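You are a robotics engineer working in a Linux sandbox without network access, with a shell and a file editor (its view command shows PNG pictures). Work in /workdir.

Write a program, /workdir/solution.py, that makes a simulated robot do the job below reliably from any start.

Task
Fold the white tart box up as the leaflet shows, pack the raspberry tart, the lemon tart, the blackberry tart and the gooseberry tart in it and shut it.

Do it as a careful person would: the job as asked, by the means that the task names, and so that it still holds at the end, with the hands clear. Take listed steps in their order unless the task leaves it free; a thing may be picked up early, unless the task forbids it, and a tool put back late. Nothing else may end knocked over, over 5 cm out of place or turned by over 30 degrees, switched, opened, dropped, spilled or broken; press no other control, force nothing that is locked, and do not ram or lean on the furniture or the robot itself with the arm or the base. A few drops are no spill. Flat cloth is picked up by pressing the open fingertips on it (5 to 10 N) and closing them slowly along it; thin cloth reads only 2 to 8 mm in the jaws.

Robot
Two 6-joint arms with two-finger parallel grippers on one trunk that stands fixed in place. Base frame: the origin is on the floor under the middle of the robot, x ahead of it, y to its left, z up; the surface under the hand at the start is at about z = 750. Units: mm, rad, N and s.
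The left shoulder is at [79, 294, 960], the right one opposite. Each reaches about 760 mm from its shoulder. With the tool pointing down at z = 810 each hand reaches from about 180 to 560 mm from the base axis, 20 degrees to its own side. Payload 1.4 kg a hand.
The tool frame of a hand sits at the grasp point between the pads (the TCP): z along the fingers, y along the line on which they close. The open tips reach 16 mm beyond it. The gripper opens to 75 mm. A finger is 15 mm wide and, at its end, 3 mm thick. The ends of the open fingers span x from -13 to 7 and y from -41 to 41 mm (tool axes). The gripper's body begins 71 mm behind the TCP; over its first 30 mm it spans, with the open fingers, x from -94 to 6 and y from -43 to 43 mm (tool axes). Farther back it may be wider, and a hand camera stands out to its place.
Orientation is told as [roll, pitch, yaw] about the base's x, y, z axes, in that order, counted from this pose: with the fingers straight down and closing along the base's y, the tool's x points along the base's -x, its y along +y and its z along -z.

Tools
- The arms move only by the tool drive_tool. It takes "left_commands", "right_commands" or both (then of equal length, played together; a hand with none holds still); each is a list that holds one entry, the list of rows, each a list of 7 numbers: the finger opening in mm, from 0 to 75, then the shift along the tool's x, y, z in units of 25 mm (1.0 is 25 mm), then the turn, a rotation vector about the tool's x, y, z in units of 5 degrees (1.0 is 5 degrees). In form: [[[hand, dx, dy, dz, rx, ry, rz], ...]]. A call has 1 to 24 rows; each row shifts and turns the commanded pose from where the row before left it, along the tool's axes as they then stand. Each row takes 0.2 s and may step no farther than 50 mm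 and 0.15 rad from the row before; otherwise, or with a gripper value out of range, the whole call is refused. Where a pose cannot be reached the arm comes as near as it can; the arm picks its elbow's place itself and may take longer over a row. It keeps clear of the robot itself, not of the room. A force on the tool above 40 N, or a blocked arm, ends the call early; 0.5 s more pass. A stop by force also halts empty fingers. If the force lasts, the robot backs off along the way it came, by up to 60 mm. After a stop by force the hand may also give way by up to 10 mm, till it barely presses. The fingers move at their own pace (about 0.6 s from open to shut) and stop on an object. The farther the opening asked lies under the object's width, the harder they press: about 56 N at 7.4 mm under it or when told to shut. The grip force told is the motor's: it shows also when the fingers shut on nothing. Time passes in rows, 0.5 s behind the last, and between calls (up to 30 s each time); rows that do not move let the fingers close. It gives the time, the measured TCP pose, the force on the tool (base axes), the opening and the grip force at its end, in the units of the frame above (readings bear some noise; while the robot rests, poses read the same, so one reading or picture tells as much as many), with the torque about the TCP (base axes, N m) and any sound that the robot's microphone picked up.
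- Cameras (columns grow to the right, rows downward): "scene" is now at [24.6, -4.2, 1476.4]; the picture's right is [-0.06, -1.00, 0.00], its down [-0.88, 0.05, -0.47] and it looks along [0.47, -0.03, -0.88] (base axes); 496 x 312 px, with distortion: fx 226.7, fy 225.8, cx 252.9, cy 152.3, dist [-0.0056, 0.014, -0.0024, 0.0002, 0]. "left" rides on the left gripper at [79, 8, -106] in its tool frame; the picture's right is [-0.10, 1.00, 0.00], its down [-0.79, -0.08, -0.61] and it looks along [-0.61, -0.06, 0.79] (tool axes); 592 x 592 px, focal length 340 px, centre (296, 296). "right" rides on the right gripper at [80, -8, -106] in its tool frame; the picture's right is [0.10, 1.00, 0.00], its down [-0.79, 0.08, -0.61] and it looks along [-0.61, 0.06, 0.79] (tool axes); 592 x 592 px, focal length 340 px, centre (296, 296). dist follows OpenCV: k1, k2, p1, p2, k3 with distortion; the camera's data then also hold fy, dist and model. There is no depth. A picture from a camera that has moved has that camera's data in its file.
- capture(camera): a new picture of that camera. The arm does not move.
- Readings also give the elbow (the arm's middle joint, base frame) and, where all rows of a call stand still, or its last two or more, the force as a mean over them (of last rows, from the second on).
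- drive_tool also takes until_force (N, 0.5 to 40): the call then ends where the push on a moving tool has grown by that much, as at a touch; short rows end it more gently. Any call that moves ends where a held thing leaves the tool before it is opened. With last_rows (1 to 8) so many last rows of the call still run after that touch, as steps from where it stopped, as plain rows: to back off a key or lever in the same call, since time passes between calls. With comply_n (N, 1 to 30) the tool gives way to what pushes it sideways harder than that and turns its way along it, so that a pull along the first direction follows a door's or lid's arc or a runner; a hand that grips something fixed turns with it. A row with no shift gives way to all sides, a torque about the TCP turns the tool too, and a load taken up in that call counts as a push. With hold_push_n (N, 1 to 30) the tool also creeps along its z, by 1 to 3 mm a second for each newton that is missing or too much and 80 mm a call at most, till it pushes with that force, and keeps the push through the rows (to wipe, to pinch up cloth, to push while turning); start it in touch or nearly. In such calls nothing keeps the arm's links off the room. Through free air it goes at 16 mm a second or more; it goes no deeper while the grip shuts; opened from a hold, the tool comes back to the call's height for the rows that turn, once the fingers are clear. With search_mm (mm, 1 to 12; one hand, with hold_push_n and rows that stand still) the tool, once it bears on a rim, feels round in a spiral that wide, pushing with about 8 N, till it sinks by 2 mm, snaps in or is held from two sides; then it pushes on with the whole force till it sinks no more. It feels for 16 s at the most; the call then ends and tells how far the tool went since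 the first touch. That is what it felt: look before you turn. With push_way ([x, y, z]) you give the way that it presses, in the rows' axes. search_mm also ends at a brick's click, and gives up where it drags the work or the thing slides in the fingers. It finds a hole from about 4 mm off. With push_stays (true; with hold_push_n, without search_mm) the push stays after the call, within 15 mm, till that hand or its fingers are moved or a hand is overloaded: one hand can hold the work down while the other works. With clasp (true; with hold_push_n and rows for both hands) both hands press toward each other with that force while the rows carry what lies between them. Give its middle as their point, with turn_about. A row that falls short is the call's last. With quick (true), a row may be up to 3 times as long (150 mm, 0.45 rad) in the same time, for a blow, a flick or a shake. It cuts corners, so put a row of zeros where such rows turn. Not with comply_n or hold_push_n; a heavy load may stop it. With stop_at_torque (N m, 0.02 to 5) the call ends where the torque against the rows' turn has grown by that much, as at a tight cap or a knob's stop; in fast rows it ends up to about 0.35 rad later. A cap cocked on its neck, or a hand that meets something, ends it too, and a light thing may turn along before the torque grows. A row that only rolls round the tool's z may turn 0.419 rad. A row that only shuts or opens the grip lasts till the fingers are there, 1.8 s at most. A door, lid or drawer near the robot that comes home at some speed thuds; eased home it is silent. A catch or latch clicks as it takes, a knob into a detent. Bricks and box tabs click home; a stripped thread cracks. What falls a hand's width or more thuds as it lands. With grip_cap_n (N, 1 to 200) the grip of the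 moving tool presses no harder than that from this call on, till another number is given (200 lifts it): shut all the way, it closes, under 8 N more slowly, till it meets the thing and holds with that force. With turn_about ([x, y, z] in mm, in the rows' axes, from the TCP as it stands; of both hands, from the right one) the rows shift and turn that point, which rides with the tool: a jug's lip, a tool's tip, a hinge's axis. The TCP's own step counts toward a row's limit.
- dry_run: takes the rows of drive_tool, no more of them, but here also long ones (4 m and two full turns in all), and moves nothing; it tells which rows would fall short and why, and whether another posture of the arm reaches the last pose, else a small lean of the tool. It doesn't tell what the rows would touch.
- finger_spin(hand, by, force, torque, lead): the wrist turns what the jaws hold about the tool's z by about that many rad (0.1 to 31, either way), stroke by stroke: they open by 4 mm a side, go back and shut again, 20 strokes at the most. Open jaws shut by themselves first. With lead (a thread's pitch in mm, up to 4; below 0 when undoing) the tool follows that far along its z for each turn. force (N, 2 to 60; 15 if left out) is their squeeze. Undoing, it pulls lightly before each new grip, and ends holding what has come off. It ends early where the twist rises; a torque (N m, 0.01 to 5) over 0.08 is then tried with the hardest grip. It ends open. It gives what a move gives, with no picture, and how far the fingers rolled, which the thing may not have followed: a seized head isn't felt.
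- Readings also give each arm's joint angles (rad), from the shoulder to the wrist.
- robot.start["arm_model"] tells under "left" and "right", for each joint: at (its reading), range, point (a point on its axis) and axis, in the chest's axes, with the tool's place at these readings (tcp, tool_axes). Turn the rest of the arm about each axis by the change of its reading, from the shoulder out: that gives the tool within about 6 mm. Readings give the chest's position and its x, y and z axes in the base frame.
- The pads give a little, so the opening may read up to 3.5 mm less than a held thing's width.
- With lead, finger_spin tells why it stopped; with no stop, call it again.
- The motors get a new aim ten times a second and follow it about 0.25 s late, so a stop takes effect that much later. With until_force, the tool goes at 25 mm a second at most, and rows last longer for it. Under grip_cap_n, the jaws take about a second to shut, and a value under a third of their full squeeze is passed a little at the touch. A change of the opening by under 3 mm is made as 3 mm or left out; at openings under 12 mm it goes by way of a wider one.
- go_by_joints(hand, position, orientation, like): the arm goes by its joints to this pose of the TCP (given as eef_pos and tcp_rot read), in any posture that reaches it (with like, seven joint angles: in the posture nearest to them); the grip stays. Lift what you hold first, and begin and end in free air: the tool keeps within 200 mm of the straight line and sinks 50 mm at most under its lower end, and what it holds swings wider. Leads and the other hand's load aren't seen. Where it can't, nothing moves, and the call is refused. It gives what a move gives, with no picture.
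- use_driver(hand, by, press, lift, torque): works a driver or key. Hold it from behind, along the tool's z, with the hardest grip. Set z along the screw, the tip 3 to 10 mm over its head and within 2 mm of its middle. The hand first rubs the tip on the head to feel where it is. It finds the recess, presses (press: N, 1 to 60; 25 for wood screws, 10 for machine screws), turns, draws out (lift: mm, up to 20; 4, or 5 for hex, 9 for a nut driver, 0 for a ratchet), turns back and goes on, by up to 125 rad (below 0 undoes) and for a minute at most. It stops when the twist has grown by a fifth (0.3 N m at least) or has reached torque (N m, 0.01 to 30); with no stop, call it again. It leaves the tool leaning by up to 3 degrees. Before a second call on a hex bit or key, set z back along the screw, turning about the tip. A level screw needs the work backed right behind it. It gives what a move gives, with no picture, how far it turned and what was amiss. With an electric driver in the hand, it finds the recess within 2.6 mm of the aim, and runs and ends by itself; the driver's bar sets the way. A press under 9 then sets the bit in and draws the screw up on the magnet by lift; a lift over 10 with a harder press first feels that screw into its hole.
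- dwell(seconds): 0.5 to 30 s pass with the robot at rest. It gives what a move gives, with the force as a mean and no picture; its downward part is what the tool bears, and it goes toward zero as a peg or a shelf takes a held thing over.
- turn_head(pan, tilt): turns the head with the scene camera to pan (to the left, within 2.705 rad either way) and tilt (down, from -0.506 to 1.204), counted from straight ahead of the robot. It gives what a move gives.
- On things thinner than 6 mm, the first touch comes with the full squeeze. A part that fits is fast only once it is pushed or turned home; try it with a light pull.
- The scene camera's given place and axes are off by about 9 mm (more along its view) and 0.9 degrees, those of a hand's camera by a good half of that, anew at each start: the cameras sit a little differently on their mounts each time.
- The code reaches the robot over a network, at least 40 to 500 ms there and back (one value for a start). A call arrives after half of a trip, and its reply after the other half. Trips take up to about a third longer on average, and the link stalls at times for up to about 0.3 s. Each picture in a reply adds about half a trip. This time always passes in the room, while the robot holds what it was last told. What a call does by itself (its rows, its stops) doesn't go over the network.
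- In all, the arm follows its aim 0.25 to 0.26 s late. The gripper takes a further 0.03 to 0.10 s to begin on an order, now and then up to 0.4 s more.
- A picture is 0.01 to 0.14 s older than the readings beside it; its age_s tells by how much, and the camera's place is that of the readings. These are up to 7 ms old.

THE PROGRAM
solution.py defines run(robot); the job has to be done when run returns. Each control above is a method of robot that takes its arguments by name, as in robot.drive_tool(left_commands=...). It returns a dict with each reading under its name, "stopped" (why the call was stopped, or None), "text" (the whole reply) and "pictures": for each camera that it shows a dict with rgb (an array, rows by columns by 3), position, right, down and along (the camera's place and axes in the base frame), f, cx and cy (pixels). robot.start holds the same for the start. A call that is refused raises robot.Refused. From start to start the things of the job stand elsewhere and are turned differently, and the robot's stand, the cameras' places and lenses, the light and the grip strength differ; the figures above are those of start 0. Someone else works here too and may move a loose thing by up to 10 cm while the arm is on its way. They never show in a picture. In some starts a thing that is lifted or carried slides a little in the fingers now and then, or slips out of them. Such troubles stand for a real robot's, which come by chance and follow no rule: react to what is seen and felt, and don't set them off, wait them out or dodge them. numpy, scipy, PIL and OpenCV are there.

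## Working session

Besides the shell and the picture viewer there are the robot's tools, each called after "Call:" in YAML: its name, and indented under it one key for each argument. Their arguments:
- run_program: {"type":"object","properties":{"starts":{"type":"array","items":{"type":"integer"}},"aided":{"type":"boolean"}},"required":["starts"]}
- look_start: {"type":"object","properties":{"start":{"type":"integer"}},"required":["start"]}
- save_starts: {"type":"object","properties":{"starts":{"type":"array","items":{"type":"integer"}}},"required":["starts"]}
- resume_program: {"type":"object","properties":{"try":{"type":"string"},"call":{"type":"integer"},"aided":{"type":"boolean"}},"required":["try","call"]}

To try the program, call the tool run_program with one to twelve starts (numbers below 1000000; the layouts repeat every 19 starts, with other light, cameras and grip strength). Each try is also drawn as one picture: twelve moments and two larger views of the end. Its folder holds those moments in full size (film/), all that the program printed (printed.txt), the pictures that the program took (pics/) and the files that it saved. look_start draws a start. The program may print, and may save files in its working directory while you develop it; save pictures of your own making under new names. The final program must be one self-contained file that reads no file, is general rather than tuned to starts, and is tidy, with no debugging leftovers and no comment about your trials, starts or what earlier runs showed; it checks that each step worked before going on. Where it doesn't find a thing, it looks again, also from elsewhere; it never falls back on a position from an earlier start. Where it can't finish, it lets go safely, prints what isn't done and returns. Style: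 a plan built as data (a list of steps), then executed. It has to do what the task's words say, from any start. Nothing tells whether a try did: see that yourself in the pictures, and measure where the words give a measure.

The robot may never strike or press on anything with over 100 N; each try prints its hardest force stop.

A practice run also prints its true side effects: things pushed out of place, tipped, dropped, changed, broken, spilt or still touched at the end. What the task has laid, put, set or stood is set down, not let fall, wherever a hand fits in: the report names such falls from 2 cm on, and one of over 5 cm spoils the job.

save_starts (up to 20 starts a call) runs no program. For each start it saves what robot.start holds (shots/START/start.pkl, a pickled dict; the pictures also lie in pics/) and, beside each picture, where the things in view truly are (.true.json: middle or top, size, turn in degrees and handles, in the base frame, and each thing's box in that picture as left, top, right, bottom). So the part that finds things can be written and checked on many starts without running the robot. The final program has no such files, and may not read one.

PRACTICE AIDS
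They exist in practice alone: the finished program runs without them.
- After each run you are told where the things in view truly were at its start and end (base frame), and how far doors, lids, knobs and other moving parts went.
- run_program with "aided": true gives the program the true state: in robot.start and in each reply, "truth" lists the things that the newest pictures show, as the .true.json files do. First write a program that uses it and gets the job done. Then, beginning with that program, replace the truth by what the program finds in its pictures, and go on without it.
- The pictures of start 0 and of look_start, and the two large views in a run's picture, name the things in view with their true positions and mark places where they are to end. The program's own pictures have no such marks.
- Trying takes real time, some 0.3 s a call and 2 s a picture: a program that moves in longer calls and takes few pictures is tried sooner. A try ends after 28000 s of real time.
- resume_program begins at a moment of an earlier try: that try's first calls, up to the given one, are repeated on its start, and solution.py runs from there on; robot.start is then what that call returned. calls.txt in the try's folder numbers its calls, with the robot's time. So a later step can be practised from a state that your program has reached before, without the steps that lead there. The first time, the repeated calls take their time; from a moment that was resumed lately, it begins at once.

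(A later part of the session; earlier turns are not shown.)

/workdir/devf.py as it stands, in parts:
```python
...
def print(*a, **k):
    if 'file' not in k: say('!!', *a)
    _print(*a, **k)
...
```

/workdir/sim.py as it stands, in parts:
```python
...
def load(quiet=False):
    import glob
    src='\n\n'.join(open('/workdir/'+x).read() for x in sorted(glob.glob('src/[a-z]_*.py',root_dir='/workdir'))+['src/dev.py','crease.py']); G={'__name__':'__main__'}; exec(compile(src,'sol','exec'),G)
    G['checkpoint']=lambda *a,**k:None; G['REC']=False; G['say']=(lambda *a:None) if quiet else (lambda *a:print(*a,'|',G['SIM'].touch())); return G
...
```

```bash
cd /workdir; ./L 103 '^ #' 120 | cut -c1-260
```

```text
--- 103_start3
== 12 fold the flap in #332 t923 B[461,-207,-64] BW33 FBe88 FFe90 FL45 FS90 FW90 FWg88 IW98 NBe87 NFe90 NS91 NW90 WT81
* best_place [454,-215,-65]->[395,-130,0] hint(410, -130, 0) worth[20] space60 
* choose right comfort45 cost0 far side al0 lean0 f1 
= #334 hand r25 share0.98 len660 moved[-2,-3,1] err[-9,-10,-1] cam[0,0,1] FL=55/45
= #341 hand r40 share0.90 len668 moved[-1,-3,0] err[-4,-10,-1] cam[0,0,-1] FL=55/45
* choose right comfort22 cost0 flap al0 lean0 f1 
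= #343 hand r25 share0.90 len788 moved[0,5,0] err[-4,-5,-1] cam[0,0,1] FL=51/45
= #352 hand r45 share0.95 len1816 moved[0,-5,0] err[-4,-6,-1] cam[0,0,0] FL=59/54
== 13 set the box ready #352 t976 B[398,-127,1] BW33 FBe88 FFe90 FL54 FS91 FW90 FWg88 IW98 NBe87 NFe90 NS91 NW90 WT81
= #354 scene r140 share0.95 len1932 moved[16,-10,1] err[11,-17,0] cam[0,0,2]
* find_tarts r[2,-14] l[-1,-10] b[-2,-13] g[-1,-9] sheet[406,276] 
* best_place [409,-144,1]->[409,-144,1] hint(410, -130, 0) worth[12,14,13,17,20,20,20,20] space42 
== 14 pack the raspberry tart #354 t980 B[398,-127,1] BW33 FBe88 FFe90 FL54 FS91 FW90 FWg88 IW98 NBe87 NFe90 NS91 NW90 WT81
= #355 scene r140 share0.97 len2008 moved[-2,3,0] err[10,-14,0] cam[0,0,2]
* find_tarts r[2,-14] l[-1,-10] b[-2,-13] g[-1,-9] sheet[408,280] 
= #357 hand r45 share1.00 len956 moved[-13,7,-1] err[-3,-6,-1] cam[0,0,1]
* best_route left comfort4 cost8 z[42,-42,-81] x[-57,57,-59] at[36,-38,12] 
* spot_tarts r[20,449]/[25,447,13] l[-62,433]/[-59,432,13] b[22,383]/[39,361,13] g[-48,347]/[-46,347,13] 
* spot_tarts r[10,461]/[25,447,13] l[-56,433]/[-59,432,13] b[22,387]/[39,361,13] g[-44,347]/[-46,347,13] 
!! pack the raspberry tart: the raspberry tart has moved
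= #364 scene r140 share0.95 len1984 moved[12,-10,1] err[9,-17,0] cam[0,0,2] FS=97/91
= #366 hand r20 share0.96 len1072 moved[-12,9,-1] err[-3,-7,-1] cam[1,-1,0]
= #368 scene r140 share0.96 len2044 moved[12,-6,1] err[9,-14,0] cam[0,0,2] FS=97/91
* find_tarts r[2,-14] l[-1,-10] b[-2,-13] g[-1,-9] sheet[409,278] 
= #370 hand r45 share0.98 len1044 moved[-12,7,-1] err[-3,-7,-1] cam[0,0,0] FS=97/91
* best_route left comfort4 cost7 z[42,-42,-81] x[-57,57,-59] at[36,-38,12] 
* spot_tarts r[20,450]/[25,447,13] l[-60,434]/[-59,432,13] b[24,384]/[39,361,13] g[-46,346]/[-46,347,13] 
* spot_tarts r[12,462]/[25,447,13] l[-54,434]/[-59,432,13] b[22,390]/[39,361,13] g[-42,350]/[-46,347,13] 
!! pack the raspberry tart: the raspberry tart has moved
= #377 scene r140 share0.97 len2080 moved[13,-7,1] err[10,-13,0] cam[0,0,2] FS=98/91
= #379 hand r20 share0.97 len1024 moved[-13,6,-1] err[-3,-7,-1] cam[1,0,-1] FS=97/91
= #381 scene r140 share0.95 len2096 moved[13,-8,1] err[10,-15,-1] cam[0,0,2] FS=99/91
* find_tarts r[2,-14] l[-1,-10] b[-2,-13] g[-1,-9] sheet[409,278] 
= #383 hand r45 share0.98 len1044 moved[-13,8,-1] err[-3,-7,-1] cam[0,0,0] FS=98/91
* best_route left comfort4 cost9 z[42,-42,-81] x[-57,57,-59] at[36,-38,12] 
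* spot_tarts r[21,450]/[25,447,13] l[-61,434]/[-59,432,13] b[35,388]/[39,361,13] g[-43,370]/[-46,347,13] 
* spot_tarts r[23,450]/[25,447,13] l[-61,434]/[-59,432,13] b[35,394]/[39,361,13] g[-39,372]/[-46,347,13] 
= #396 hand r15 share1.00 len192 moved[0,0,0] err[-3,-7,-1] cam[0,0,0] FS=98/91 BW=21/33
* spot_tarts r[30,-34]/[37,-33,12] 
== 15 pack the lemon tart #402 t1078 B[398,-127,1] BW33 FBe88 FFe90 FL54 FS91 FW90 FWg88 IW98 NBe87 NFe90 NS91 NW90 WT81
= #404 scene r140 share0.96 len2216 moved[13,-5,1] err[9,-12,0] cam[0,0,1] FS=99/91 BW=25/33
* find_tarts r[-11,-9] l[-1,-10] b[2,-10] g[-1,-9] sheet[415,273] 
= #406 hand r45 share0.98 len1016 moved[-12,5,-1] err[-2,-6,-1] cam[0,0,-1] FS=99/91
* best_route left comfort4 cost5 z[24,-24,-94] x[-66,66,-34] at[-36,-36,11] 
* spot_tarts l[-56,431]/[-59,432,13] b[0,389]/[15,380,13] g[-58,357]/[-46,347,13] 
* spot_tarts l[-54,431]/[-59,432,13] b[0,393]/[15,380,13] g[-56,359]/[-46,347,13] 
= #419 hand r15 share0.99 len612 moved[-3,-4,0] err[-5,-10,-1] cam[0,0,-1] FS=99/91
* spot_tarts r[26,-26]/[37,-33,12] l[-40,-30]/[-34,-36,12] 
== 16 pack the blackberry tart #425 t1128 B[398,-127,1] BW33 FBe88 FFe90 FL54 FS91 FW90 FWg88 IW98 NBe87 NFe90 NS91 NW90 WT81
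= #428 scene r140 share0.96 len2368 moved[14,-3,1] err[9,-13,0] cam[0,0,1] FS=100/91 BW=27/33
* find_tarts r[-11,-9] l[-12,-4] b[2,-10] g[-1,-9] sheet[402,278] 
= #430 hand r45 share1.00 len912 moved[-12,7,-1] err[-3,-6,-1] cam[0,0,0] FS=98/91
* best_route left comfort4 cost8 z[30,-17,-94] x[-81,47,-34] at[35,32,11] 
* spot_tarts b[13,382]/[15,380,13] g[-47,352]/[-46,347,13] 
* spot_tarts b[17,380]/[15,380,13] g[-43,352]/[-46,347,13] 
= #443 hand r15 share0.93 len312 moved[-4,-6,0] err[-7,-12,-1] cam[0,1,-1] FS=98/91
* spot_tarts r[32,-26]/[37,-33,12] l[-36,-26]/[-34,-36,12] b[29,36]/[33,29,12] 
== 17 pack the gooseberry tart #449 t1178 B[398,-127,1] BW33 FBe88 FFe90 FL54 FS91 FW90 FWg88 IW98 NBe87 NFe90 NS91 NW90 WT81
= #451 scene r140 share0.98 len2296 moved[15,-3,1] err[8,-15,0] cam[0,0,1] FS=100/91
* find_tarts r[-11,-9] l[-12,-4] b[-10,-6] g[-1,-9] sheet[402,277] 
= #453 hand r45 share1.00 len936 moved[-11,9,-1] err[-3,-6,-1] cam[0,0,0] FS=98/91
* best_route left comfort4 cost2 z[12,12,-98] x[-70,-70,-17] at[-37,33,11] 
* spot_tarts g[-44,349]/[-46,347,13] 
* spot_tarts g[-42,349]/[-46,347,13] 
= #466 hand r15 share0.99 len340 moved[-3,-4,0] err[-7,-11,-1] cam[0,0,-2] FS=98/91
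* spot_tarts r[31,-33]/[37,-33,12] l[-39,-33]/[-34,-36,12] b[27,31]/[33,29,12] g[-41,33]/[-38,30,12] 
== 18 see that all four are in #472 t1227 B[398,-127,1] BW33 FBe88 FFe90 FL54 FS91 FW90 FWg88 IW98 NBe87 NFe90 NS91 NW90 WT81
= #474 hand r45 share0.99 len876 moved[5,0,0] err[-1,-10,-1] cam[0,0,-4] FS=98/91
* choose right comfort43 cost0 z[0,0,-100] x[-100,0,0] at[-3,0,142] 
* spot_tarts r[30,-32]/[37,-33,12] l[-38,-34]/[-34,-36,12] b[28,32]/[33,29,12] g[-42,32]/[-38,30,12] 
== 19 shut the lid #478 t1241 B[398,-127,1] BW33 FBe88 FFe90 FL54 FS91 FW90 FWg88 IW98 NBe87 NFe90 NS91 NW90 WT81
* choose left comfort58 cost0 z[0,-42,-91] x[-100,0,0] at[0,60,115] 
* beside right comfort31 cost0 z[64,45,-62] x[-54,84,5] at[0,16,109] gap34 
* beside left comfort41 cost0 z[0,-82,-57] x[0,57,-82] at[0,96,34] gap91 
* beside right comfort57 cost0 z[0,42,-91] x[0,-91,-42] at[0,-97,38] gap80 
= #481 hand r15 share1.00 len660 moved[2,-4,0] err[1,-14,0] cam[0,0,-2] FS=98/91 BW=22/33
! travel gap right -4
= #507 hand r45 share0.99 len792 moved[8,-20,13] err[0,-24,-1] cam[0,0,-1] BW=90/16 LID=45/-3 FL=92/55
* choose left comfort75 cost0 z[0,-42,-91] x[-100,0,0] at[0,60,115] 
* beside right comfort12 cost0 z[42,53,-73] x[0,81,59] at[0,16,109] gap34 
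* beside left comfort75 cost0 z[0,-82,-57] x[0,57,-82] at[0,96,34] gap60 
* beside right comfort21 cost0 z[0,42,-91] x[0,-91,-42] at[0,-97,38] gap80 
= #509 hand r15 share1.00 len328 moved[-2,-3,1] err[-2,-28,0] cam[0,0,1] BW=90/16 LID=44/-3 FL=92/55
= #538 hand r45 share0.98 len548 moved[11,-8,-1] err[-1,-12,0] cam[0,0,-1] FW=81/90 BW=82/16 LID=32/-3 FL=92/54
* choose left comfort69 cost0 z[0,-42,-91] x[-100,0,0] at[0,60,115] 
* beside right comfort15 cost0 z[42,53,-73] x[0,81,59] at[0,16,109] gap34 
* beside left comfort82 cost0 z[0,-82,-57] x[0,57,-82] at[0,96,34] gap92 
* beside right comfort42 cost0 z[0,42,-91] x[0,91,42] at[0,-97,38] gap105 
= #541 hand r15 share1.00 len400 moved[6,-3,0] err[4,-15,0] cam[-1,0,-2] FW=82/90 BW=83/16 LID=32/-3 FL=92/54
= #568 hand r45 share0.99 len532 moved[-6,-3,0] err[-3,-13,-1] cam[0,0,-1] FW=82/90 BW=89/16 LID=20/-3 FL=92/54
* choose left comfort66 cost0 z[0,-42,-91] x[-100,0,0] at[0,60,115] 
* beside right comfort29 cost0 z[64,45,-62] x[-54,84,5] at[0,16,109] gap34 
* beside left comfort87 cost0 z[0,-82,-57] x[0,57,-82] at[0,96,34] gap91 
* beside right comfort44 cost0 z[0,42,-91] x[0,91,42] at[0,-97,38] gap105 
= #571 hand r15 share1.00 len432 moved[6,-1,0] err[3,-14,-1] cam[-1,0,-2] FW=83/90 BW=89/16 LID=20/-3 FL=92/54
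= #597 hand r45 share1.00 len556 moved[-7,-2,0] err[-4,-12,-1] cam[0,0,-1] FW=83/90 BW=88/17 LID=21/-3 FL=92/54
* choose left comfort66 cost0 z[0,-42,-91] x[-100,0,0] at[0,60,115] 
* beside right comfort29 cost0 z[64,45,-62] x[-54,84,5] at[0,16,109] gap34 
* beside left comfort91 cost0 z[0,-82,-57] x[0,57,-82] at[0,96,34] gap91 
* beside right comfort46 cost0 z[0,42,-91] x[0,91,42] at[0,-97,38] gap105 
= #600 hand r15 share1.00 len424 moved[0,9,1] err[-5,-4,1] cam[0,-1,-3] FW=83/90 BW=89/17 LID=21/-3 FL=92/54
= #626 hand r45 share0.99 len500 moved[1,-9,-1] err[-4,-13,-1] cam[0,0,-1] FW=81/90 BW=80/17 LID=34/-3 FL=92/54
!! Not done: shut the lid
== end #629 t1631 B[419,-170,14] BW17 FBe89 FFe90 FL54 FS91 FW90 FWg88 IW98 LID-3 NBe87 NFe90 NS91 NW90 WT81
```

View /workdir/runs/103_start3/film.png

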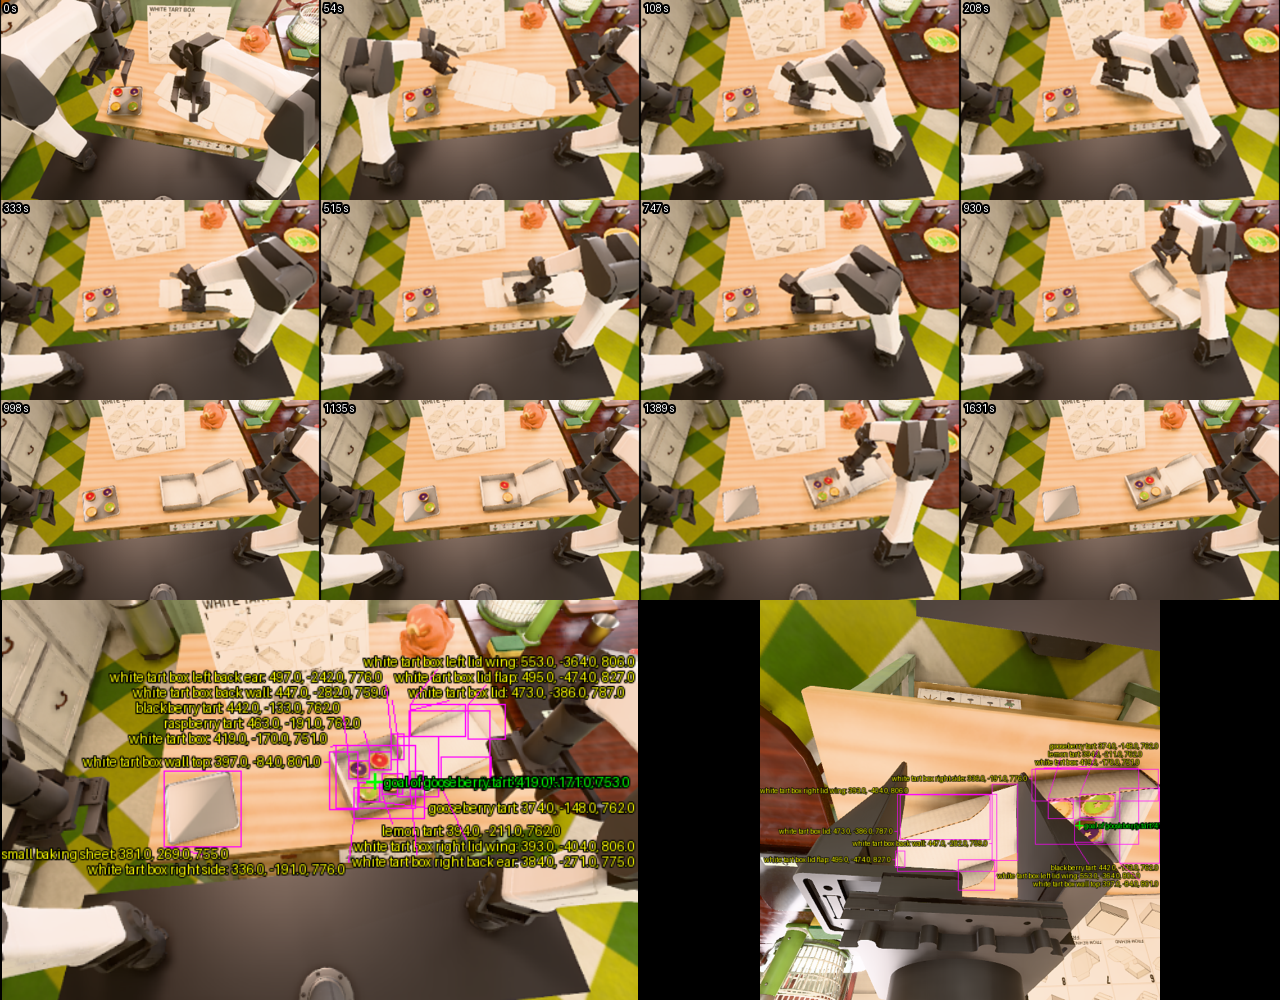

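```bash
cd /workdir; ./N 103 479 508 | cut -c1-200; cat pv.py; python3 pv.py 400 3 103:361,362,481,507 
```

```text
#479 r g[-168,-262,180] e[-2,-1,-1] w75 G0 F[3,0,1] B[398,-127,1] BW33 FBe88 FFe90 FL54 FS91 FW90 FWg88 IW98 NBe87 NFe90 NS91 NW90 WT81
#480 l g[0,111,64] e[1,2,-1] w49 G0 F[-2,2,3]
= #481 hand r15 share1.00 len660 moved[2,-4,0] err[1,-14,0] cam[0,0,-2] FS=98/91 BW=22/33
#482 l g[0,96,34] e[1,2,-1] w49 G0 F[-2,4,3] B[398,-128,1]
! travel gap right -4
#483 r g[-32,-312,94] e[-1,1,-3] w0 G39 F[-2,5,2] B[402,-134,9] FL53 LID-4
#484 r g[0,-276,81] e[-3,1,0] w0 G40 F[0,-6,-3] B[406,-137,14] FL55 LID-3
#486 r g[0,-64,200] e[-2,1,-1] w0 G39 F[5,-2,0] B[407,-137,14] BW16
#487 r g[0,16,109] e[-3,0,-3] w0 G40 F[1,-1,3]
#488 l g[0,141,54] e[4,0,-1] w49 G0 F[4,-2,-3]
#489 l g[0,75,160] e[3,0,1] w44 G0 F[-7,5,-1]
#490 l g[0,75,87] e[1,1,0] w44 G0 F[0,0,1]
#491 r g[0,-14,139] e[4,-1,2] w0 G39 F[0,1,-3]
#492 r g[0,-122,68] e[0,0,0] w50 G0 F[-5,1,0]
#493 r g[0,-97,38] e[-1,-1,-1] w50 G0 F[1,-2,1] NBe108
#494 l g[0,68,87] e[4,-6,3] w44 G0 F[-7,5,1] NBe109
#495 l g[0,61,87] e[6,-8,4] w44 G0 F[-7,6,0]
#496 l g[0,55,87] e[6,-9,5] w44 G0 F[-7,6,0] NBe110
#497 l g[0,57,68] e[1,1,0] w44 G0 F[-1,0,2]
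#498 r g[0,-122,68] e[-1,0,-1] w50 G0 F[0,1,-4] NBe88
#499 l g[0,60,115] e[2,0,-2] w44 G0 F[0,0,-3]
#500 l g[0,62,95] e[1,1,-2] w0 G37 F[4,-3,0]
#501 l g[0,62,52] e[2,1,0] w0 G37 F[1,-1,3]
#502 l g[0,62,52] e[3,4,-5] w0 G38 F[-4,3,1]
#503 l g[0,62,65] e[4,2,-2] w0 G38 F[-2,0,-2]
#504 l g[0,90,130] e[5,0,-1] w0 G37 F[2,-1,-1]
#505 r g[-171,-257,180] e[0,0,0] w74 G0 F[3,-1,1]
#506 l g[-60,42,130] e[2,-1,1] w74 G0 F[-5,8,-2]
= #507 hand r45 share0.99 len792 moved[8,-20,13] err[0,-24,-1] cam[0,0,-1] BW=90/16 LID=45/-3 FL=92/55
* choose left comfort75 cost0 z[0,-42,-91] x[-100,0,0] at[0,60,115]
* beside right comfort12 cost0 z[42,53,-73] x[0,81,59] at[0,16,109] gap34
* beside left comfort75 cost0 z[0,-82,-57] x[0,57,-82] at[0,96,34] gap60
* beside right comfort21 cost0 z[0,42,-91] x[0,-91,-42] at[0,-97,38] gap80
#508 l g[0,111,64] e[1,4,-5] w49 G0 F[0,0,3]
"""pv.py size cols RUN/START:n,n ...: recorded pictures"""
import sys,pickle,glob,cv2,numpy as np
t=[]; S=int(sys.argv[1])
for a in sys.argv[3:]:
    r,ns=a.split(':'); ns=list(map(int,ns.split(','))); f=open(sorted(glob.glob('/workdir/runs/'+r.replace('/','_start')+('' if '/' in r else '*')+'/rec.pkl'))[-1],'rb')
    while True:
        try: o=pickle.load(f)
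        except EOFError: break
        if o['control']=='view' and o['n'] in ns:
            im=cv2.imdecode(o['png'],1)[...,::-1]; im=cv2.resize(im,(S,S*im.shape[0]//im.shape[1]),interpolation=cv2.INTER_AREA); c=np.zeros((S,S,3),np.uint8); c[:len(im)]=im
            cv2.putText(c,f"{r}#{o['n']}",(4,16),0,.5,(0,0,255),1); t.append(c)
n=int(sys.argv[2]); t+=[t[0]*0]*(-len(t)%n); cv2.imwrite('/workdir/v/a.png',np.vstack([np.hstack(t[i:i+n]) for i in range(0,len(t),n)]))
```

```bash
cd /workdir; cat fin/6_rig*; sed -n 1,70p fin/2_card*
```

```text
# ---------------------------------------------------------------- moving and looking

# One way to do something: the hand, what speaks against it, its poses in the box frame, and the details.
Option = namedtuple("Option", "hand cost poses detail", defaults=[None])
BULK = np.array([(79, 0, -112, 21), (-78, -28, -80, 17), (-78, 28, -80, 17), (-10, -28, -80, 17), (-10, 28, -80, 17),
                 (-44, 0, -112, 31), (-44, 0, -166, 42), (1, -3, 12, 5), (1, 3, 12, 5)], float)
PARKED = {hand: Pose((230, y, 180), attitude(0), 75) for hand, y in zip(HANDS, (400, -400))}
AT_EASE = 20.0


def fill(start, path, speed, spin):
    """The path with so many more poses that no row is longer than speed (mm) or spin (degrees)."""
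    poses = []
    for pose in path:
        push = np.linalg.norm(pose.push - start.push)
        length = max((np.linalg.norm(pose.tip - start.tip) + push) / speed, push / 4,
                     np.degrees(np.linalg.norm(rotvec(start.rotation.T @ pose.rotation))) / spin)
        count = max(1, int(np.ceil(length - 1e-3)))
        poses += [start.toward(pose, (i + 1) / count) for i in range(count)]
        start = pose
    return poses


def joint_path(postures):
    def count(a, b):
        return int(np.abs((b - a) * [1, 1, 1, 0.55, 0.55, 0.5]).max() / 0.06) + 2

    return np.concatenate([np.linspace(a, b, count(a, b))[1:] for a, b in zip(postures, postures[1:])])


class Rig:
    """Moves the hands in the box frame, and keeps track of the box."""

    def __init__(self, robot):
        self.robot, self.reply = robot, robot.start
        self.arms = {hand: Arm(robot.start, hand) for hand in HANDS}
        self.box, self.shape, self.room = Frame(400, -100, 0), Shape({}), None
        self.eye, self.last_views, self.tints, self.clicks = None, {}, {}, 0
        self.sheet, self.tarts, self.packed, self.attempt = None, {}, {}, 0

    def all_tarts(self):
        """Where the tarts were last seen, in the base frame; the packed ones go with the box."""
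        return self.tarts | {name: self.box.world(middle) for name, middle in self.packed.items()}

    def for_arm(self, hand, pose):
        """A pose of the box frame as the arm's model has to take it."""
        return pose.seen_from(WORLD, self.box).but(shift=-self.arms[hand].offset)

    def in_box(self, hand, pose):
        return pose.but(shift=self.arms[hand].offset).seen_from(self.box, WORLD)

    def goal(self, hand):
        return self.in_box(hand, self.arms[hand].goal)

    def width(self, hand):
        return self.reply[hand + "_width"]

    def joints(self, hand):
        """The joints' angles, less what the hand's push has bent them by."""
        arm = self.arms[hand]
        q = arm.joints(self.reply)
        return q - arm.chain.effort(q, arm.goal.push) * Chain.HIDDEN_GIVE

    def where(self, hand):
        """The pose that the hand has got to."""
        return self.in_box(hand, self.arms[hand].pose_at(self.joints(hand), self.width(hand)))

    def call(self, control, **arguments):
        try:
            self.reply = {**self.reply, **getattr(self.robot, control)(**arguments)}
        except self.robot.Refused as refusal:
            raise Trouble(f"{control} was refused: {refusal}") from refusal
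        self.clicks += sum(line.count("click") for line in self.reply["text"].split("\n") if line.startswith("heard"))

    def pause(self, seconds):
        self.call("dwell", seconds=seconds)

    def go(self, hand, *path, speed=35.0, spin=6.5, rest=0, cap=None):
        """Takes a hand through poses; it rests for so many rows at the end. cap limits the grip from now on."""
        arm = self.arms[hand]
        poses = fill(arm.goal, [self.for_arm(hand, pose) for pose in path], speed, spin)
        rows = arm.rows_for(poses + poses[-1:] * rest)
        while rows:
            extra, arm.cap = ({}, arm.cap) if cap in (None, arm.cap) else ({"grip_cap_n": cap}, cap)
            before = self.reply
            self.call("drive_tool", **{hand + "_commands": [[row for row, _ in rows[:24]]]}, **extra)
            stop, short = self.reply["stopped"], f"{hand} hand out of reach" in self.reply["text"]
            done = int(re.search(r"row (\d+)", stop)[1]) if stop and "row" in stop else min(len(rows), 24)
            (arm.q, arm.lead, arm.sent, arm.goal), rows = rows[done - 1][1], rows[done:]
            if stop:
                self.restore(OTHER[hand], before)
            if stop or short:
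                with suppress(Trouble):
                    self.call("go_by_joints", hand=hand, position=list(self.reply[hand + "_eef_pos"]),
                              orientation=list(self.reply[hand + "_tcp_rot"]), like=list(self.reply[hand + "_joint angles"]))
                arm.take_over(self.reply, arm.goal.width)
                if short or arm.holding or "left the tool" not in stop:
                    raise Trouble(stop or f"the {hand} arm is in the robot's own way")
                rows = arm.rows_for([state[-1] for _, state in rows] or poses[-1:])
            if arm.holding and self.width(hand) < 0.8:
                raise Trouble(f"the {hand} hand has lost its hold")

    def restore(self, hand, before):
        """A stop leaves the resting hand slack as well; if it was pressing, it presses again."""
        arm, goal = self.arms[hand], self.goal(hand)
        arm.take_over(before, goal.width)
        if goal.push.any():
            self.go(hand, goal)

    def settle(self, hand, axes=(1, 1, 0), within=1.5):
        """Shifts the command until the tips rest at their goal despite the joints' friction."""
        arm = self.arms[hand]
        for _ in range(2):
            miss = (self.goal(hand).tip - self.where(hand).tip) * axes
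            if np.linalg.norm(miss) > within:
                arm.trim = np.clip(arm.trim + 0.7 * self.box.rotation @ miss, -12, 12)
                self.go(hand, self.goal(hand))

    def clearance(self, hand, postures, width):
        """How clear the arm stays of everything on a way through these postures; its ends may come nearer."""
        other = self.arms[OTHER[hand]]
        balls = self.arms[hand].balls(postures, width)
        near = self.shape.gap(np.concatenate([self.box.local(balls[..., :3]), balls[..., 3:]], -1))
        near = np.minimum(near, self.room.gap(balls)) if self.room else near
        far = np.minimum(gap_between(balls, other.balls(other.q, other.goal.width)), body_gap(balls[:, :-7])) - 12
        steps = np.arange(len(postures))
        return (np.minimum(near, far) + np.maximum(0, 20 - 6 * np.minimum(steps, steps[::-1]))).min()

    def travel(self, hand, pose):
        """Takes a hand through free air, by the shortest of several ways that keeps clear of everything."""
        arm = self.arms[hand]
        last = arm.solve(self.for_arm(hand, pose))
        if last is None:
            raise Trouble(f"the {hand} hand cannot reach far enough")
        if np.abs(last - arm.q).max() > 0.5:
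            arm.offset, arm.trim = np.zeros(3), np.zeros(3)

        def exits(end, q):
            raised = [arm.solve(end.back(back).but(shift=EZ * up), q)
                      for back, up in ((0, 40), (40, 0), (0, 90), (50, 50), (90, 0))]
            return [[q]] + [[q, high] for high in raised if high is not None and arm.chain.room(high) > 0.03]

        ways = []
        for out, home in product(exits(arm.goal, arm.q), exits(self.for_arm(hand, pose), last)):
            middles = [(out[-1] + home[-1]) / 2 - np.array([0, 0.8, 0.3, -1.1, 0, 0]) * rise for rise in (0.2, 0.45)]
            ways += [joint_path(out + middle + home[::-1])
                     for middle in [[]] + [[q] for q in middles if arm.chain.room(q) > 0.04]]
        best, widest = None, -np.inf
        for way in sorted(ways, key=len):
            gap = self.clearance(hand, way, max(arm.goal.width, pose.width))
            best, widest = (way, gap) if gap > widest + 1 else (best, widest)
            if widest > 18:
                break
        self.note_gap(hand, widest)
        path = [self.in_box(hand, arm.pose_at(q, arm.goal.width if i < 2 else pose.width)) for i, q in enumerate(best)]
        self.go(hand, *path[:-1], pose, speed=42, spin=8)

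    def note_gap(self, hand, gap):
        pass

    def park(self, *hands):
        for hand in hands:
            if np.linalg.norm(self.arms[hand].goal.tip - PARKED[hand].tip) > 15:
                self.travel(hand, PARKED[hand].seen_from(self.box, WORLD))

    def comfort(self, places, options, margin=15):
        """For each place of the box and each option, the least room (mm, or half degrees) left to the arm."""
        count = max(len(option.poses) for option in options)
        paths = [(option.poses + option.poses[-1:] * count)[:count] for option in options]
        tips = np.array([[pose.tip for pose in path] for path in paths])
        rotations = np.array([[pose.rotation for pose in path] for path in paths])
        bulk = np.tile(BULK, tips.shape[:2] + (1, 1))
        bulk[..., -2:, 1] += np.multiply.outer([[pose.width for pose in path] for path in paths], [-0.5, 0.5])
        result = np.empty((len(places), len(options)))
        for hand, arm in self.arms.items():
            own = np.array([option.hand == hand for option in options])
            for i, place in enumerate(places if own.any() else []):
                rotation = place.rotation @ rotations[own]
                position = place.world(tips[own]) - rotation @ TIP
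                balls = bulk[own]
                balls[..., :3] = position[..., None, :] + balls[..., :3] @ np.swapaxes(rotation, -1, -2)
                room = 2 * np.degrees(arm.chain.room(arm.chain.postures(position, rotation) - arm.errors[:6]))
                result[i, own] = np.min([room, body_gap(balls) - 30, self.room.gap(balls) - margin], (0, 2))
        return result

    def worth(self, places, options, margin=15):
        """How good the options are at each place. A new attempt weighs them a little differently."""
        whims = [min(self.attempt, 2) * np.sin(99 * self.attempt * (option.poses[0].rotation @ [1, 2, 3]).sum()) ** 2
                 for option in options]
        costs = np.array([option.cost for option in options]) + 2 * np.array(whims)
        return np.minimum(self.comfort(places, options, margin), AT_EASE) - costs

    def view(self, camera):
        """A new picture, with its camera where the calibration has it and the arms masked."""
        self.call("capture", camera=camera)
        view = View(self.reply["pictures"][camera])
        for hand, arm in self.arms.items():
            if hand == camera:
                view.pose = arm.camera_on(*arm.true_pose(self.joints(hand)), arm.errors)
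                view.hide(arm.balls(self.joints(hand), self.width(hand))[:22] + [0, 0, 0, 1.5])
                view.hide(np.r_[self.arms[hand].true_pose(self.joints(hand))[0], 0.8 * self.width(hand) * arm.holding][None])
                view.hidden[450:] = True
                self.last_views[hand] = copy(view)
        view.pose = self.eye if camera == "scene" and self.eye else view.pose
        for hand in set(HANDS) - {camera}:
            view.hide(self.arms[hand].cover(self.joints(hand), self.width(hand)))
        view.grade(self.room.is_wood if self.room else before_robot, self.tints.get(camera))
        return view

    def sight(self, hand, reach=25, swing=6, unsure=None):
        """Finds the box, and the unsure creases' angles, in a hand's picture; corrects the hand by it."""
        view, arm = self.view(hand), self.arms[hand]
        fit = locate(view, self.box, self.shape, reach, swing, unsure or {})
        tip = WORLD.world(arm.pose_at(self.joints(hand), 0).tip)
        arm.offset = fit.pose[0] + fit.pose[1] @ view.pose[1].T @ (tip - view.pose[0]) - tip
        self.box, self.shape = fit.box, fit.shape

    def glance(self, hand, reach=15, swing=4):
        """A sighting from nearby, where too little of the box may show; says whether it has been of use."""
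        with suppress(Trouble):
            self.sight(hand, reach, swing)
            return True
        return False

    def vantages(self, hand, unsure):
        """Poses from which this hand's camera can measure the unsure creases, each with the doubt that it leaves."""
        target = np.mean([self.shape.point(name, PANELS[name].hinge) for name in unsure] + [np.zeros(3)], 0)
        options, arm, rated = [], self.arms[hand], []
        for yaw, (lean, slant), far in product(range(0, 360, 30), ((-10, 40), (5, 22), (10, 35), (30, 20)), (310, 400)):
            rotation = attitude(yaw, lean)
            pose = Pose(target - rotation @ (far * np.array([-sin(slant), 0, cos(slant)]) + CAMERA), rotation, 75)
            if self.shape.gap(pose.balls()) > 25:
                options.append(Option(hand, 0, [pose]))
        for option, comfort in zip(options, self.comfort([self.box], options)[0]):
            if comfort > 8:
                view, pose = copy(self.last_views[hand]), option.poses[0].seen_from(WORLD, self.box)
                view.pose = arm.camera_on(WORLD.world(pose.tip) - pose.rotation @ TIP, pose.rotation, arm.errors)
                view.back(self.room.is_wood)
                view.dark = view.hidden
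                doubts, length = Fit(view, self.box, self.shape, [30, 30, 8], dict.fromkeys(unsure, 10.0)).foresee()
                cost = doubts[2:].sum() + doubts[:2].sum() / 4 + 1500 / (length + 1)
                rated.append(Option(hand, cost + np.linalg.norm(pose.tip - arm.goal.tip) / 400, option.poses, view))
        return [option._replace(cost=option.cost + ambiguity(option.detail, self.box, self.shape, unsure))
                for option in sorted(rated, key=lambda option: option.cost)[:12]]

    def inspect(self, unsure, reach=45, swing=12):
        """Measures the box's place and creases from a good viewpoint; tries another if that shows too little."""
        options = sorted((option for hand in HANDS for option in self.vantages(hand, unsure)),
                         key=lambda option: option.cost)
        for hand, _, (pose,), _ in options[:1] + options[3:4]:
            self.park(OTHER[hand])
            self.travel(hand, pose)
            with suppress(Trouble):
                return self.sight(hand, reach, swing, unsure)
        self.survey(unsure)

    def survey(self, unsure=None, reach=140, swing=35):
        """Finds the box and maps the table with the head's camera, with both hands out of the way."""
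        self.park(*HANDS)
        view = self.view("scene")
        fit = locate(view, self.box, self.shape, reach, swing, unsure or {})
        self.box, self.shape, self.room = fit.box, fit.shape, Room(view, fit.box, fit.shape)
        if self.sheet is not None:
            self.sheet = self.room.sort_things(self.sheet, self.tarts.values())
        return view


def before_robot(points):
    """A part of the room that is likely to be table."""
    return (np.abs(points[..., 0] - 440) < 120) & (np.abs(points[..., 1] + 180) < 280)
# ---------------------------------------------------------------- the card
# The box frame has its origin on the table under the middle of the base, Y toward the double front wall and
# Z up; the far side is at +X. All measures are those of the flat blank.


def oblong(x0, x1, y0, y1):
    return [(x0, y0), (x1, y0), (x1, y1), (x0, y1)]


def edge_samples(polygon, step=4.0):
    """Points along a convex polygon in the middle of the card, and their normals out of it."""
    corners = np.c_[polygon, np.full(len(polygon), CARD / 2)]
    samples = []
    for a, b in zip(corners, np.roll(corners, -1, 0)):
        length = np.linalg.norm(b - a)
        if length >= 8:
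            normal = np.cross(b - a, EZ) / length
            normal *= np.sign(normal @ (a - corners.mean(0)))
            shares = np.linspace(2, length - 2, max(2, int(length / step))) / length
            samples += [(a + (b - a) * share, normal) for share in shares]
    return np.array(samples)


def half_planes(polygon):
    """The edges of a convex polygon as eight rows (normal, distance), some of them twice."""
    corners = np.array(polygon, float)
    normals = (np.roll(corners, -1, 0) - corners) @ [[0, -1], [1, 0]]
    normals /= np.linalg.norm(normals, axis=1)[:, None] * np.sign(normals[0] @ (corners[0] - corners.mean(0)))
    return np.resize(np.c_[normals, (normals * corners).sum(1)], (8, 3))


class Panel:
    """A stiff part of the card: the panel that it hangs on, the middle of its crease and the way out from it."""

    def __init__(self, parent, hinge, out, *pieces):
        self.parent, self.hinge, self.out = parent, np.r_[hinge, CARD / 2], np.r_[out, 0.0]
        self.axis, self.pieces = np.cross(self.out, EZ), [np.array(piece, float) for piece in pieces]
        self.length = max(((piece - hinge) @ out).max() for piece in self.pieces)
        self.samples = np.concatenate([edge_samples(piece) for piece in pieces])


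def make_panels():
    front_ear = np.array([(89.5, 88), (134, 88), (134, 127), (124, 147.2), (89.5, 147.2)])
    back_ear = np.array([(89.5, -88), (134, -88), (134, -124), (124, -144.6), (89.5, -144.6)])
    wing = np.array([(81.5, -147), (90, -148.7), (97, -153), (110, -168), (123, -192), (123, -291), (81.5, -308.5)])
    inner_wall = [(-84, 147.3), (84, 147.3), (81.3, 193.6), (-81.3, 193.6)]
    tabs = oblong(-62, -32.5, 193.6, 196.4), oblong(32.5, 62, 193.6, 196.4)
    panels = {
        "base": Panel(None, (0, 0), (0, 0), oblong(-86.5, 86.5, -91.7, 91.6)),
        "front wall": Panel("base", (0, 91.6), (0, 1), oblong(-86.5, 86.5, 91.6, 140.5)),
        "wall top": Panel("front wall", (0, 140.5), (0, 1), oblong(-84, 84, 140.5, 147.3)),
        "inner wall": Panel("wall top", (0, 147.3), (0, 1), inner_wall, *tabs),
        "back wall": Panel("base", (0, -91.7), (0, -1), oblong(-86.5, 86.5, -140.8, -91.7)),
        "lid": Panel("back wall", (0, -140.8), (0, -1), oblong(-81.5, 81.5, -314, -140.8)),
        "flap": Panel("lid", (0, -314), (0, -1), [(-76, -314), (76, -314), (66, -355), (-66, -355)]),
    }
    for name, x in (("far", 1), ("near", -1)):
        side = f"{name} side"
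        panels[side] = Panel("base", (86.5 * x, 0), (x, 0), oblong(86.5 * x, 135.6 * x, -88, 88))
        panels[f"{name} front ear"] = Panel(side, (110 * x, 88), (0, 1), front_ear * [x, 1])
        panels[f"{name} back ear"] = Panel(side, (110 * x, -88), (0, -1), back_ear * [x, 1])
        panels[f"{name} wing"] = Panel("lid", (81.5 * x, -240), (x, 0), wing * [x, 1])
    return panels


PANELS = make_panels()
SIDES = ("far side", "near side")
PIECES = [name for name, panel in PANELS.items() for _ in panel.pieces]
PIECE_EDGES = np.array([half_planes(piece) for panel in PANELS.values() for piece in panel.pieces])
OWNERS = np.array([name for name, panel in PANELS.items() for _ in panel.samples])
```

```bash
cd /workdir; grep -n "spot_tarts" -B3 runs/103_start3/log.txt | grep -v "^--" | cut -c1-130 | head -12; python3 - <<'E'
from ld import *
import pickle
f=open('runs/103_start3/rec.pkl','rb')
while True:
    try:o=pickle.load(f)
    except EOFError:break
    if o['control']=='view' and o['n']<425: print(o['n'],o['camera'],end='; ')
E
cat ld.py; sed -n '175,323p' fin/3_vision*
```

```text
34-* best_route left comfort4 cost8 z[42,-42,-81] x[-57,57,-59] at[36,-38,12] 
35- #358 r g[-164,-267,180] e[-1,0,-2] w75.0 G0 F[-3,2,-2] B[398,-127,1] BW33 FBe88 FFe90 FL54 FS91 FW90 FWg88 IW98 NBe87 NFe90 NS
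36- #359 l g[22,437,94] e[-7,1,-2] w75.0 G0 F[0,1,2] B[398,-127,1] BW33 FBe88 FFe90 FL54 FS91 FW90 FWg88 IW98 NBe87 NFe90 NS91 NW9
37:* spot_tarts r[20,449]/[25,447,13] l[-62,433]/[-59,432,13] b[22,383]/[39,361,13] g[-48,347]/[-46,347,13] 
38- #361 l g[22,447,62] e[-2,0,0] w75.0 G0 F[0,-1,2] B[398,-127,1] BW33 FBe88 FFe90 FL54 FS91 FW90 FWg88 IW98 NBe87 NFe90 NS91 NW9
39:* spot_tarts r[10,461]/[25,447,13] l[-56,433]/[-59,432,13] b[22,387]/[39,361,13] g[-44,347]/[-46,347,13] 
50-* best_route left comfort4 cost7 z[42,-42,-81] x[-57,57,-59] at[36,-38,12] 
51- #371 r g[-164,-266,180] e[0,0,0] w75.0 G0 F[-2,3,-2] B[398,-127,1] BW33 FBe88 FFe90 FL54 FS91 FW90 FWg88 IW98 NBe87 NFe90 NS91
52- #372 l g[24,437,94] e[-7,1,-3] w75.0 G0 F[0,0,3] B[398,-127,1] BW33 FBe88 FFe90 FL54 FS91 FW90 FWg88 IW98 NBe87 NFe90 NS91 NW9
53:* spot_tarts r[20,450]/[25,447,13] l[-60,434]/[-59,432,13] b[24,384]/[39,361,13] g[-46,346]/[-46,347,13] 
54- #374 l g[22,447,62] e[-1,1,0] w75.0 G0 F[-1,-1,2] B[398,-127,1] BW33 FBe88 FFe90 FL54 FS91 FW90 FWg88 IW98 NBe87 NFe90 NS91 NW
55:* spot_tarts r[12,462]/[25,447,13] l[-54,434]/[-59,432,13] b[22,390]/[39,361,13] g[-42,350]/[-46,347,13] 
334 right; 341 right; 343 right; 352 right; 354 scene; 355 scene; 357 right; 360 left; 362 left; 364 scene; 366 right; 368 scene; 370 right; 373 left; 375 left; 377 scene; 379 right; 381 scene; 383 right; 386 left; 388 left; 396 left; 402 left; 404 scene; 406 right; 409 left; 411 left; 419 left; import glob,pickle,json,time,sys
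for f in sorted(glob.glob('/workdir/fin/[0-9]*.py')): exec(compile(open(f).read(),f,'exec'))
np.set_printoptions(linewidth=200,suppress=True,precision=1)
def start_of(s): return pickle.load(open(f'/workdir/shots/{s}/start.pkl','rb'))
def truth_of(s): return {t['name']:t for cam in ('right','left','scene') for t in json.load(open(f'/workdir/shots/{s}/pics/000_{cam}.true.json'))['things']}
def mont(t,n,f='/workdir/v/a.png'):
    t=t+[t[0]*0]*(-len(t)%n); cv2.imwrite(f,np.vstack([np.hstack(t[i:i+n]) for i in range(0,len(t),n)]))
def rig_of(run,step):
    import zlib,io,builtins
    g=globals(); g['_CLS']={k:v for k,v in g.items() if isinstance(v,type)}; builtins.DEVG=g
    class U(pickle.Unpickler):
        def persistent_load(s,pid): return None
    return U(io.BytesIO(zlib.decompress(open(sorted(glob.glob('/workdir/runs/'+run.replace('/','_start')+('' if '/' in run else '*')+f'/ck_{step:02d}_*.pkl'))[-1],'rb').read()))).load()[0]
def recs(run):
    f=open(sorted(glob.glob('/workdir/runs/'+run.replace('/','_start')+('' if '/' in run else '*')+'/rec.pkl'))[-1],'rb')
    while True:
        try: yield pickle.load(f)
        except EOFError: break
def view_of(o):
    rgb=cv2.imdecode(o['png'],1); e,a=o['pose']
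    v=View(dict(f=o['focal'],cx=o['centre'][0],cy=o['centre'][1],rgb=rgb,position=e,right=a[:,0],down=a[:,1],along=a[:,2]))
    un=lambda b:np.unpackbits(b)[:rgb.shape[0]*rgb.shape[1]].reshape(rgb.shape[:2])>0
    v.hidden=un(o['hidden']); v.backed=un(o['backed']); v.back=lambda f:None; v.grade(None,o['usual']); del v.back
    return v
    def misses(self, outline, found, motions, change):
        """How far the samples lie from the steps found for them, and how the unknowns move them."""
        (position, rotation), across = self.pose, outline.across
        points = self.box.world(outline.points + motions @ change)
        local = (points - position) @ rotation
        pull = np.c_[across, -(across * local[:, :2]).sum(1) / local[:, 2]] / local[:, 2:] @ rotation.T
        pull *= self.view.focal
        jac = np.c_[pull[:, :2], np.radians(np.cross(points - self.box.origin, pull)[:, 2]),
                    np.einsum("ni,nik->nk", pull @ self.box.rotation, motions),
                    np.cross(pull, points - position), -pull]
        return ((self.view.project(points, self.pose) - found) * across).sum(1), jac

    def refine(self, *reaches):
        """Draws the outline onto the edges within ever smaller reaches (mm)."""
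        for reach in reaches:
            outline = Outline(self.view, self.pose, self.box, self.shape, self.skip)
            if len(outline.points) < 10:
                self.share = self.length = 0.0
                break
            pixels = max(2.5, round(reach * np.median(outline.scale)))
            found, weight = outline.nearest_steps(self.view, pixels)
            motions, change = self.motions(outline), np.zeros(len(self.loose))
            for _ in range(3):
                miss, jac = self.misses(outline, found, motions, change)
                trust = weight * outline.weight / (4 + 4 * (miss / max(pixels / 4, 0.8, outline.scale.mean() * 0.7)) ** 2)
                self.covariance = np.linalg.inv(np.diag(self.prior) + jac.T @ (jac * trust[:, None]))
                step = -self.covariance @ (self.prior * self.departure(change) + jac.T @ (trust * miss))
                self.box, change = Frame(*(self.box.values + step[:3])), change + step[3:-6]
                self.pose = self.pose[0] + step[-3:], turn(step[-6:-3]) @ self.pose[1]
            hits = (np.abs(miss) < 1.0 + outline.scale) & (weight > 0)
            self.length, self.share = 4.0 * hits.sum(), hits.sum() / max((hits | outline.sure).sum(), 20)
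            self.shape = self.shape.but({name: self.shape[name] + more for name, more in zip(self.loose, change)})
        return self

    def foresee(self):
        """How unsure the place (mm) and creases (degrees) would stay after this picture, and the outline's length."""
        outline = Outline(self.view, self.pose, self.box, self.shape)
        jac = self.misses(outline, outline.pixels, self.motions(outline), np.zeros(len(self.loose)))[1]
        weight = outline.weight * (outline.weight > 0.3)
        information = np.diag(self.prior) + jac.T @ (jac * weight[:, None]) / 16
        return np.sqrt(np.diag(np.linalg.inv(information))[:-6]), 4 * weight.sum()

    def likely(self, shape, name, angles):
        """The three of these angles of a crease at which the card covers more card and less wood than nearby."""
        view = self.view
        votes = np.clip((view.tone - 0.45) * 5, -1, 1) * ~(view.hidden | view.dark)
        votes = np.where(view.backed, votes, np.minimum(votes, 0))
        totals = np.array([votes[view.bright_part(self.box, shape.but({name: angle}), self.pose)].sum()
                           for angle in angles])
        peaks = np.flatnonzero((totals >= np.r_[totals[1:], -np.inf]) & (totals > np.r_[-np.inf, totals[:-1]]))
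        return angles[peaks[np.argsort(-totals[peaks])[:3]]]


def spread_of(reach, step):
    return np.arange(-round(reach / step), round(reach / step) + 1) * step


def align(view, box, shape, reach, swing, skip=()):
    """Fits the card in one picture when it may have slid by reach (mm) and turned by swing (degrees)."""
    slack, outline = [reach, reach, swing], Outline(view, view.pose, box, shape, skip)
    if len(outline.points) < 10:
        return Fit(view, box, shape, slack, skip=skip)
    scale = np.percentile(outline.scale, 75)
    step = max(min(reach / 8, 14), 2 / scale)
    some = slice(None, None, len(outline.points) // 100 + 1)
    outward = np.c_[outline.across, np.zeros(len(outline.across))] @ view.pose[1].T @ box.rotation
    outward *= (0.8 * step * scale / outline.scale)[:, None]
    pairs = np.array([outline.points - outward, outline.points + outward])[:, some]
    pivot = np.average(outline.points, 0, outline.scale ** 2) * [1, 1, 0]
    smooth = cv2.GaussianBlur(np.clip(view.tone, 0.2, 0.7), (0, 0), 0.4 * step * scale)
    smooth[view.hidden] = smooth[[0, -1]] = smooth[:, [0, -1]] = np.nan
    shifts = np.array([(x, y, 0) for x, y in product(spread_of(reach, step), repeat=2)])
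    places, scores = [], []
    for yaw in box.values[2] + spread_of(swing, step / 2.8):
        origins = box.world(pivot) + shifts - about(EZ, yaw) @ pivot
        inner, outer = view.at(smooth, view.project((pairs @ about(EZ, yaw).T)[:, None] + origins[:, None]))
        scores.append(np.nan_to_num(inner - outer) @ outline.weight[some])
        places.append(np.c_[origins[:, :2], np.full(len(origins), yaw)])
    places, scores = np.concatenate(places), np.concatenate(scores)
    fits = [Fit(view, box, shape, slack, skip=skip).refine(8, 5, 3, 2, 2)]
    while len(fits) < 5 and not (len(fits) > 1 and reach < 50 and fits[-1].share > 0.85):
        best = places[scores.argmax()]
        scores[np.linalg.norm((places - best) * [1, 1, 2.8], axis=1) < 2.5 * step] = -np.inf
        fits.append(Fit(view, box, shape, slack, skip=skip))
        fits[-1].box = Frame(*best)
        fits[-1].refine(2 * step, 1.2 * step, 0.7 * step, 2, 2)
    return max(fits, key=Fit.support)


def locate(view, box, shape, reach, swing, unsure):
    """Fits the card in a picture; unsure gives the range of angles for creases that may be anywhere."""
    if 4 < shape["back wall"] < 75:
        unsure = {"back wall": (shape["back wall"] - 15, shape["back wall"] + 12)} | unsure
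    loose = {name: 2.5 for name, panel in PANELS.items() if panel.parent and (shape[name] or shape[panel.parent])}
    loose |= {"lid": 5.0} if "back wall" in unsure else {}
    loose |= dict.fromkeys(unsure, 8.0)
    skip = {kin for name in unsure for kin in family(name)}
    rough = max((align(view, box, shape, reach, swing, left_out) for left_out in [(), skip][:1 + bool(skip)]),
                key=Fit.support)

    def attempt(guess, start):
        fit = Fit(view, box, guess, [reach, reach, swing], loose)
        fit.box, fit.pose = start.box, start.pose
        return fit.refine(7, 5, 3, 2, 2)

    def merit(fit):
        return fit.support() - 3 * sum(min(abs(fit.shape[name] - shape[name]), 30) for name in unsure)

    best = attempt(shape, rough)
    for name, (low, high) in unsure.items():
        angles = rough.likely(best.shape, name, np.arange(low, high + 1, 4.0))
        guesses = [best.shape.but({name: angle}) for angle in angles if abs(angle - best.shape[name]) > 3]
        best = max([best] + [attempt(guess, rough) for guess in guesses], key=merit)
        if best.share < 0.85 and len(family(name)) > 1:
            guesses = [best.shape.but({name: angle}) for angle in np.arange(low, high + 1, 6.0)]
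            best = max([best] + [attempt(guess, align(view, box, guess, reach, swing)) for guess in guesses], key=merit)
    if best.share < 0.7 or best.length < 160:
        raise Trouble("the box is not where it should be")
    return best


def ambiguity(view, box, shape, unsure):
    """How easily the creases' angles may be taken for quite other ones in this view."""
    own, total = view.silhouette(box, shape), 0.0
    pixel = (np.linalg.norm(box.origin - view.pose[0]) / view.focal) ** 2
    for name, (low, high) in unsure.items():
        others = [view.silhouette(box, shape.but({name: angle})) for angle in np.arange(low, high + 1, 12)
                  if abs(angle - shape[name]) > 15]
        areas = [((other != own) & view.backed & ~view.hidden).sum() * pixel for other in others]
        total += 1500 / (min(areas, default=np.inf) + 200)
    return total


def find_finger_tips(pictures):
    """The pixels of the two open finger tips, from pictures with changing backgrounds."""
    value = np.median([cv2.GaussianBlur(rgb.max(2).astype(np.float32), (0, 0), 0.6) for rgb in pictures], 0)
    tips = []
    for left in (140, 330):
        window = cv2.resize(value[210:330, left:left + 120], None, fx=4, fy=4, interpolation=cv2.INTER_LINEAR)
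        level = (np.percentile(window, 4) + np.percentile(window, 70)) / 2
        _, labels = cv2.connectedComponents((window < level).astype(np.uint8))
        lowest = labels[-1][labels[-1] > 0]
        if not len(lowest):
            return None
        rows, columns = np.nonzero(labels == np.bincount(lowest).argmax())
        if rows.min() < 8:
            return None
        tips.append([left + (columns[rows <= rows.min() + 10].mean() - 1.5) / 4, 210 + (rows.min() - 2) / 4])
    return np.array(tips)
```

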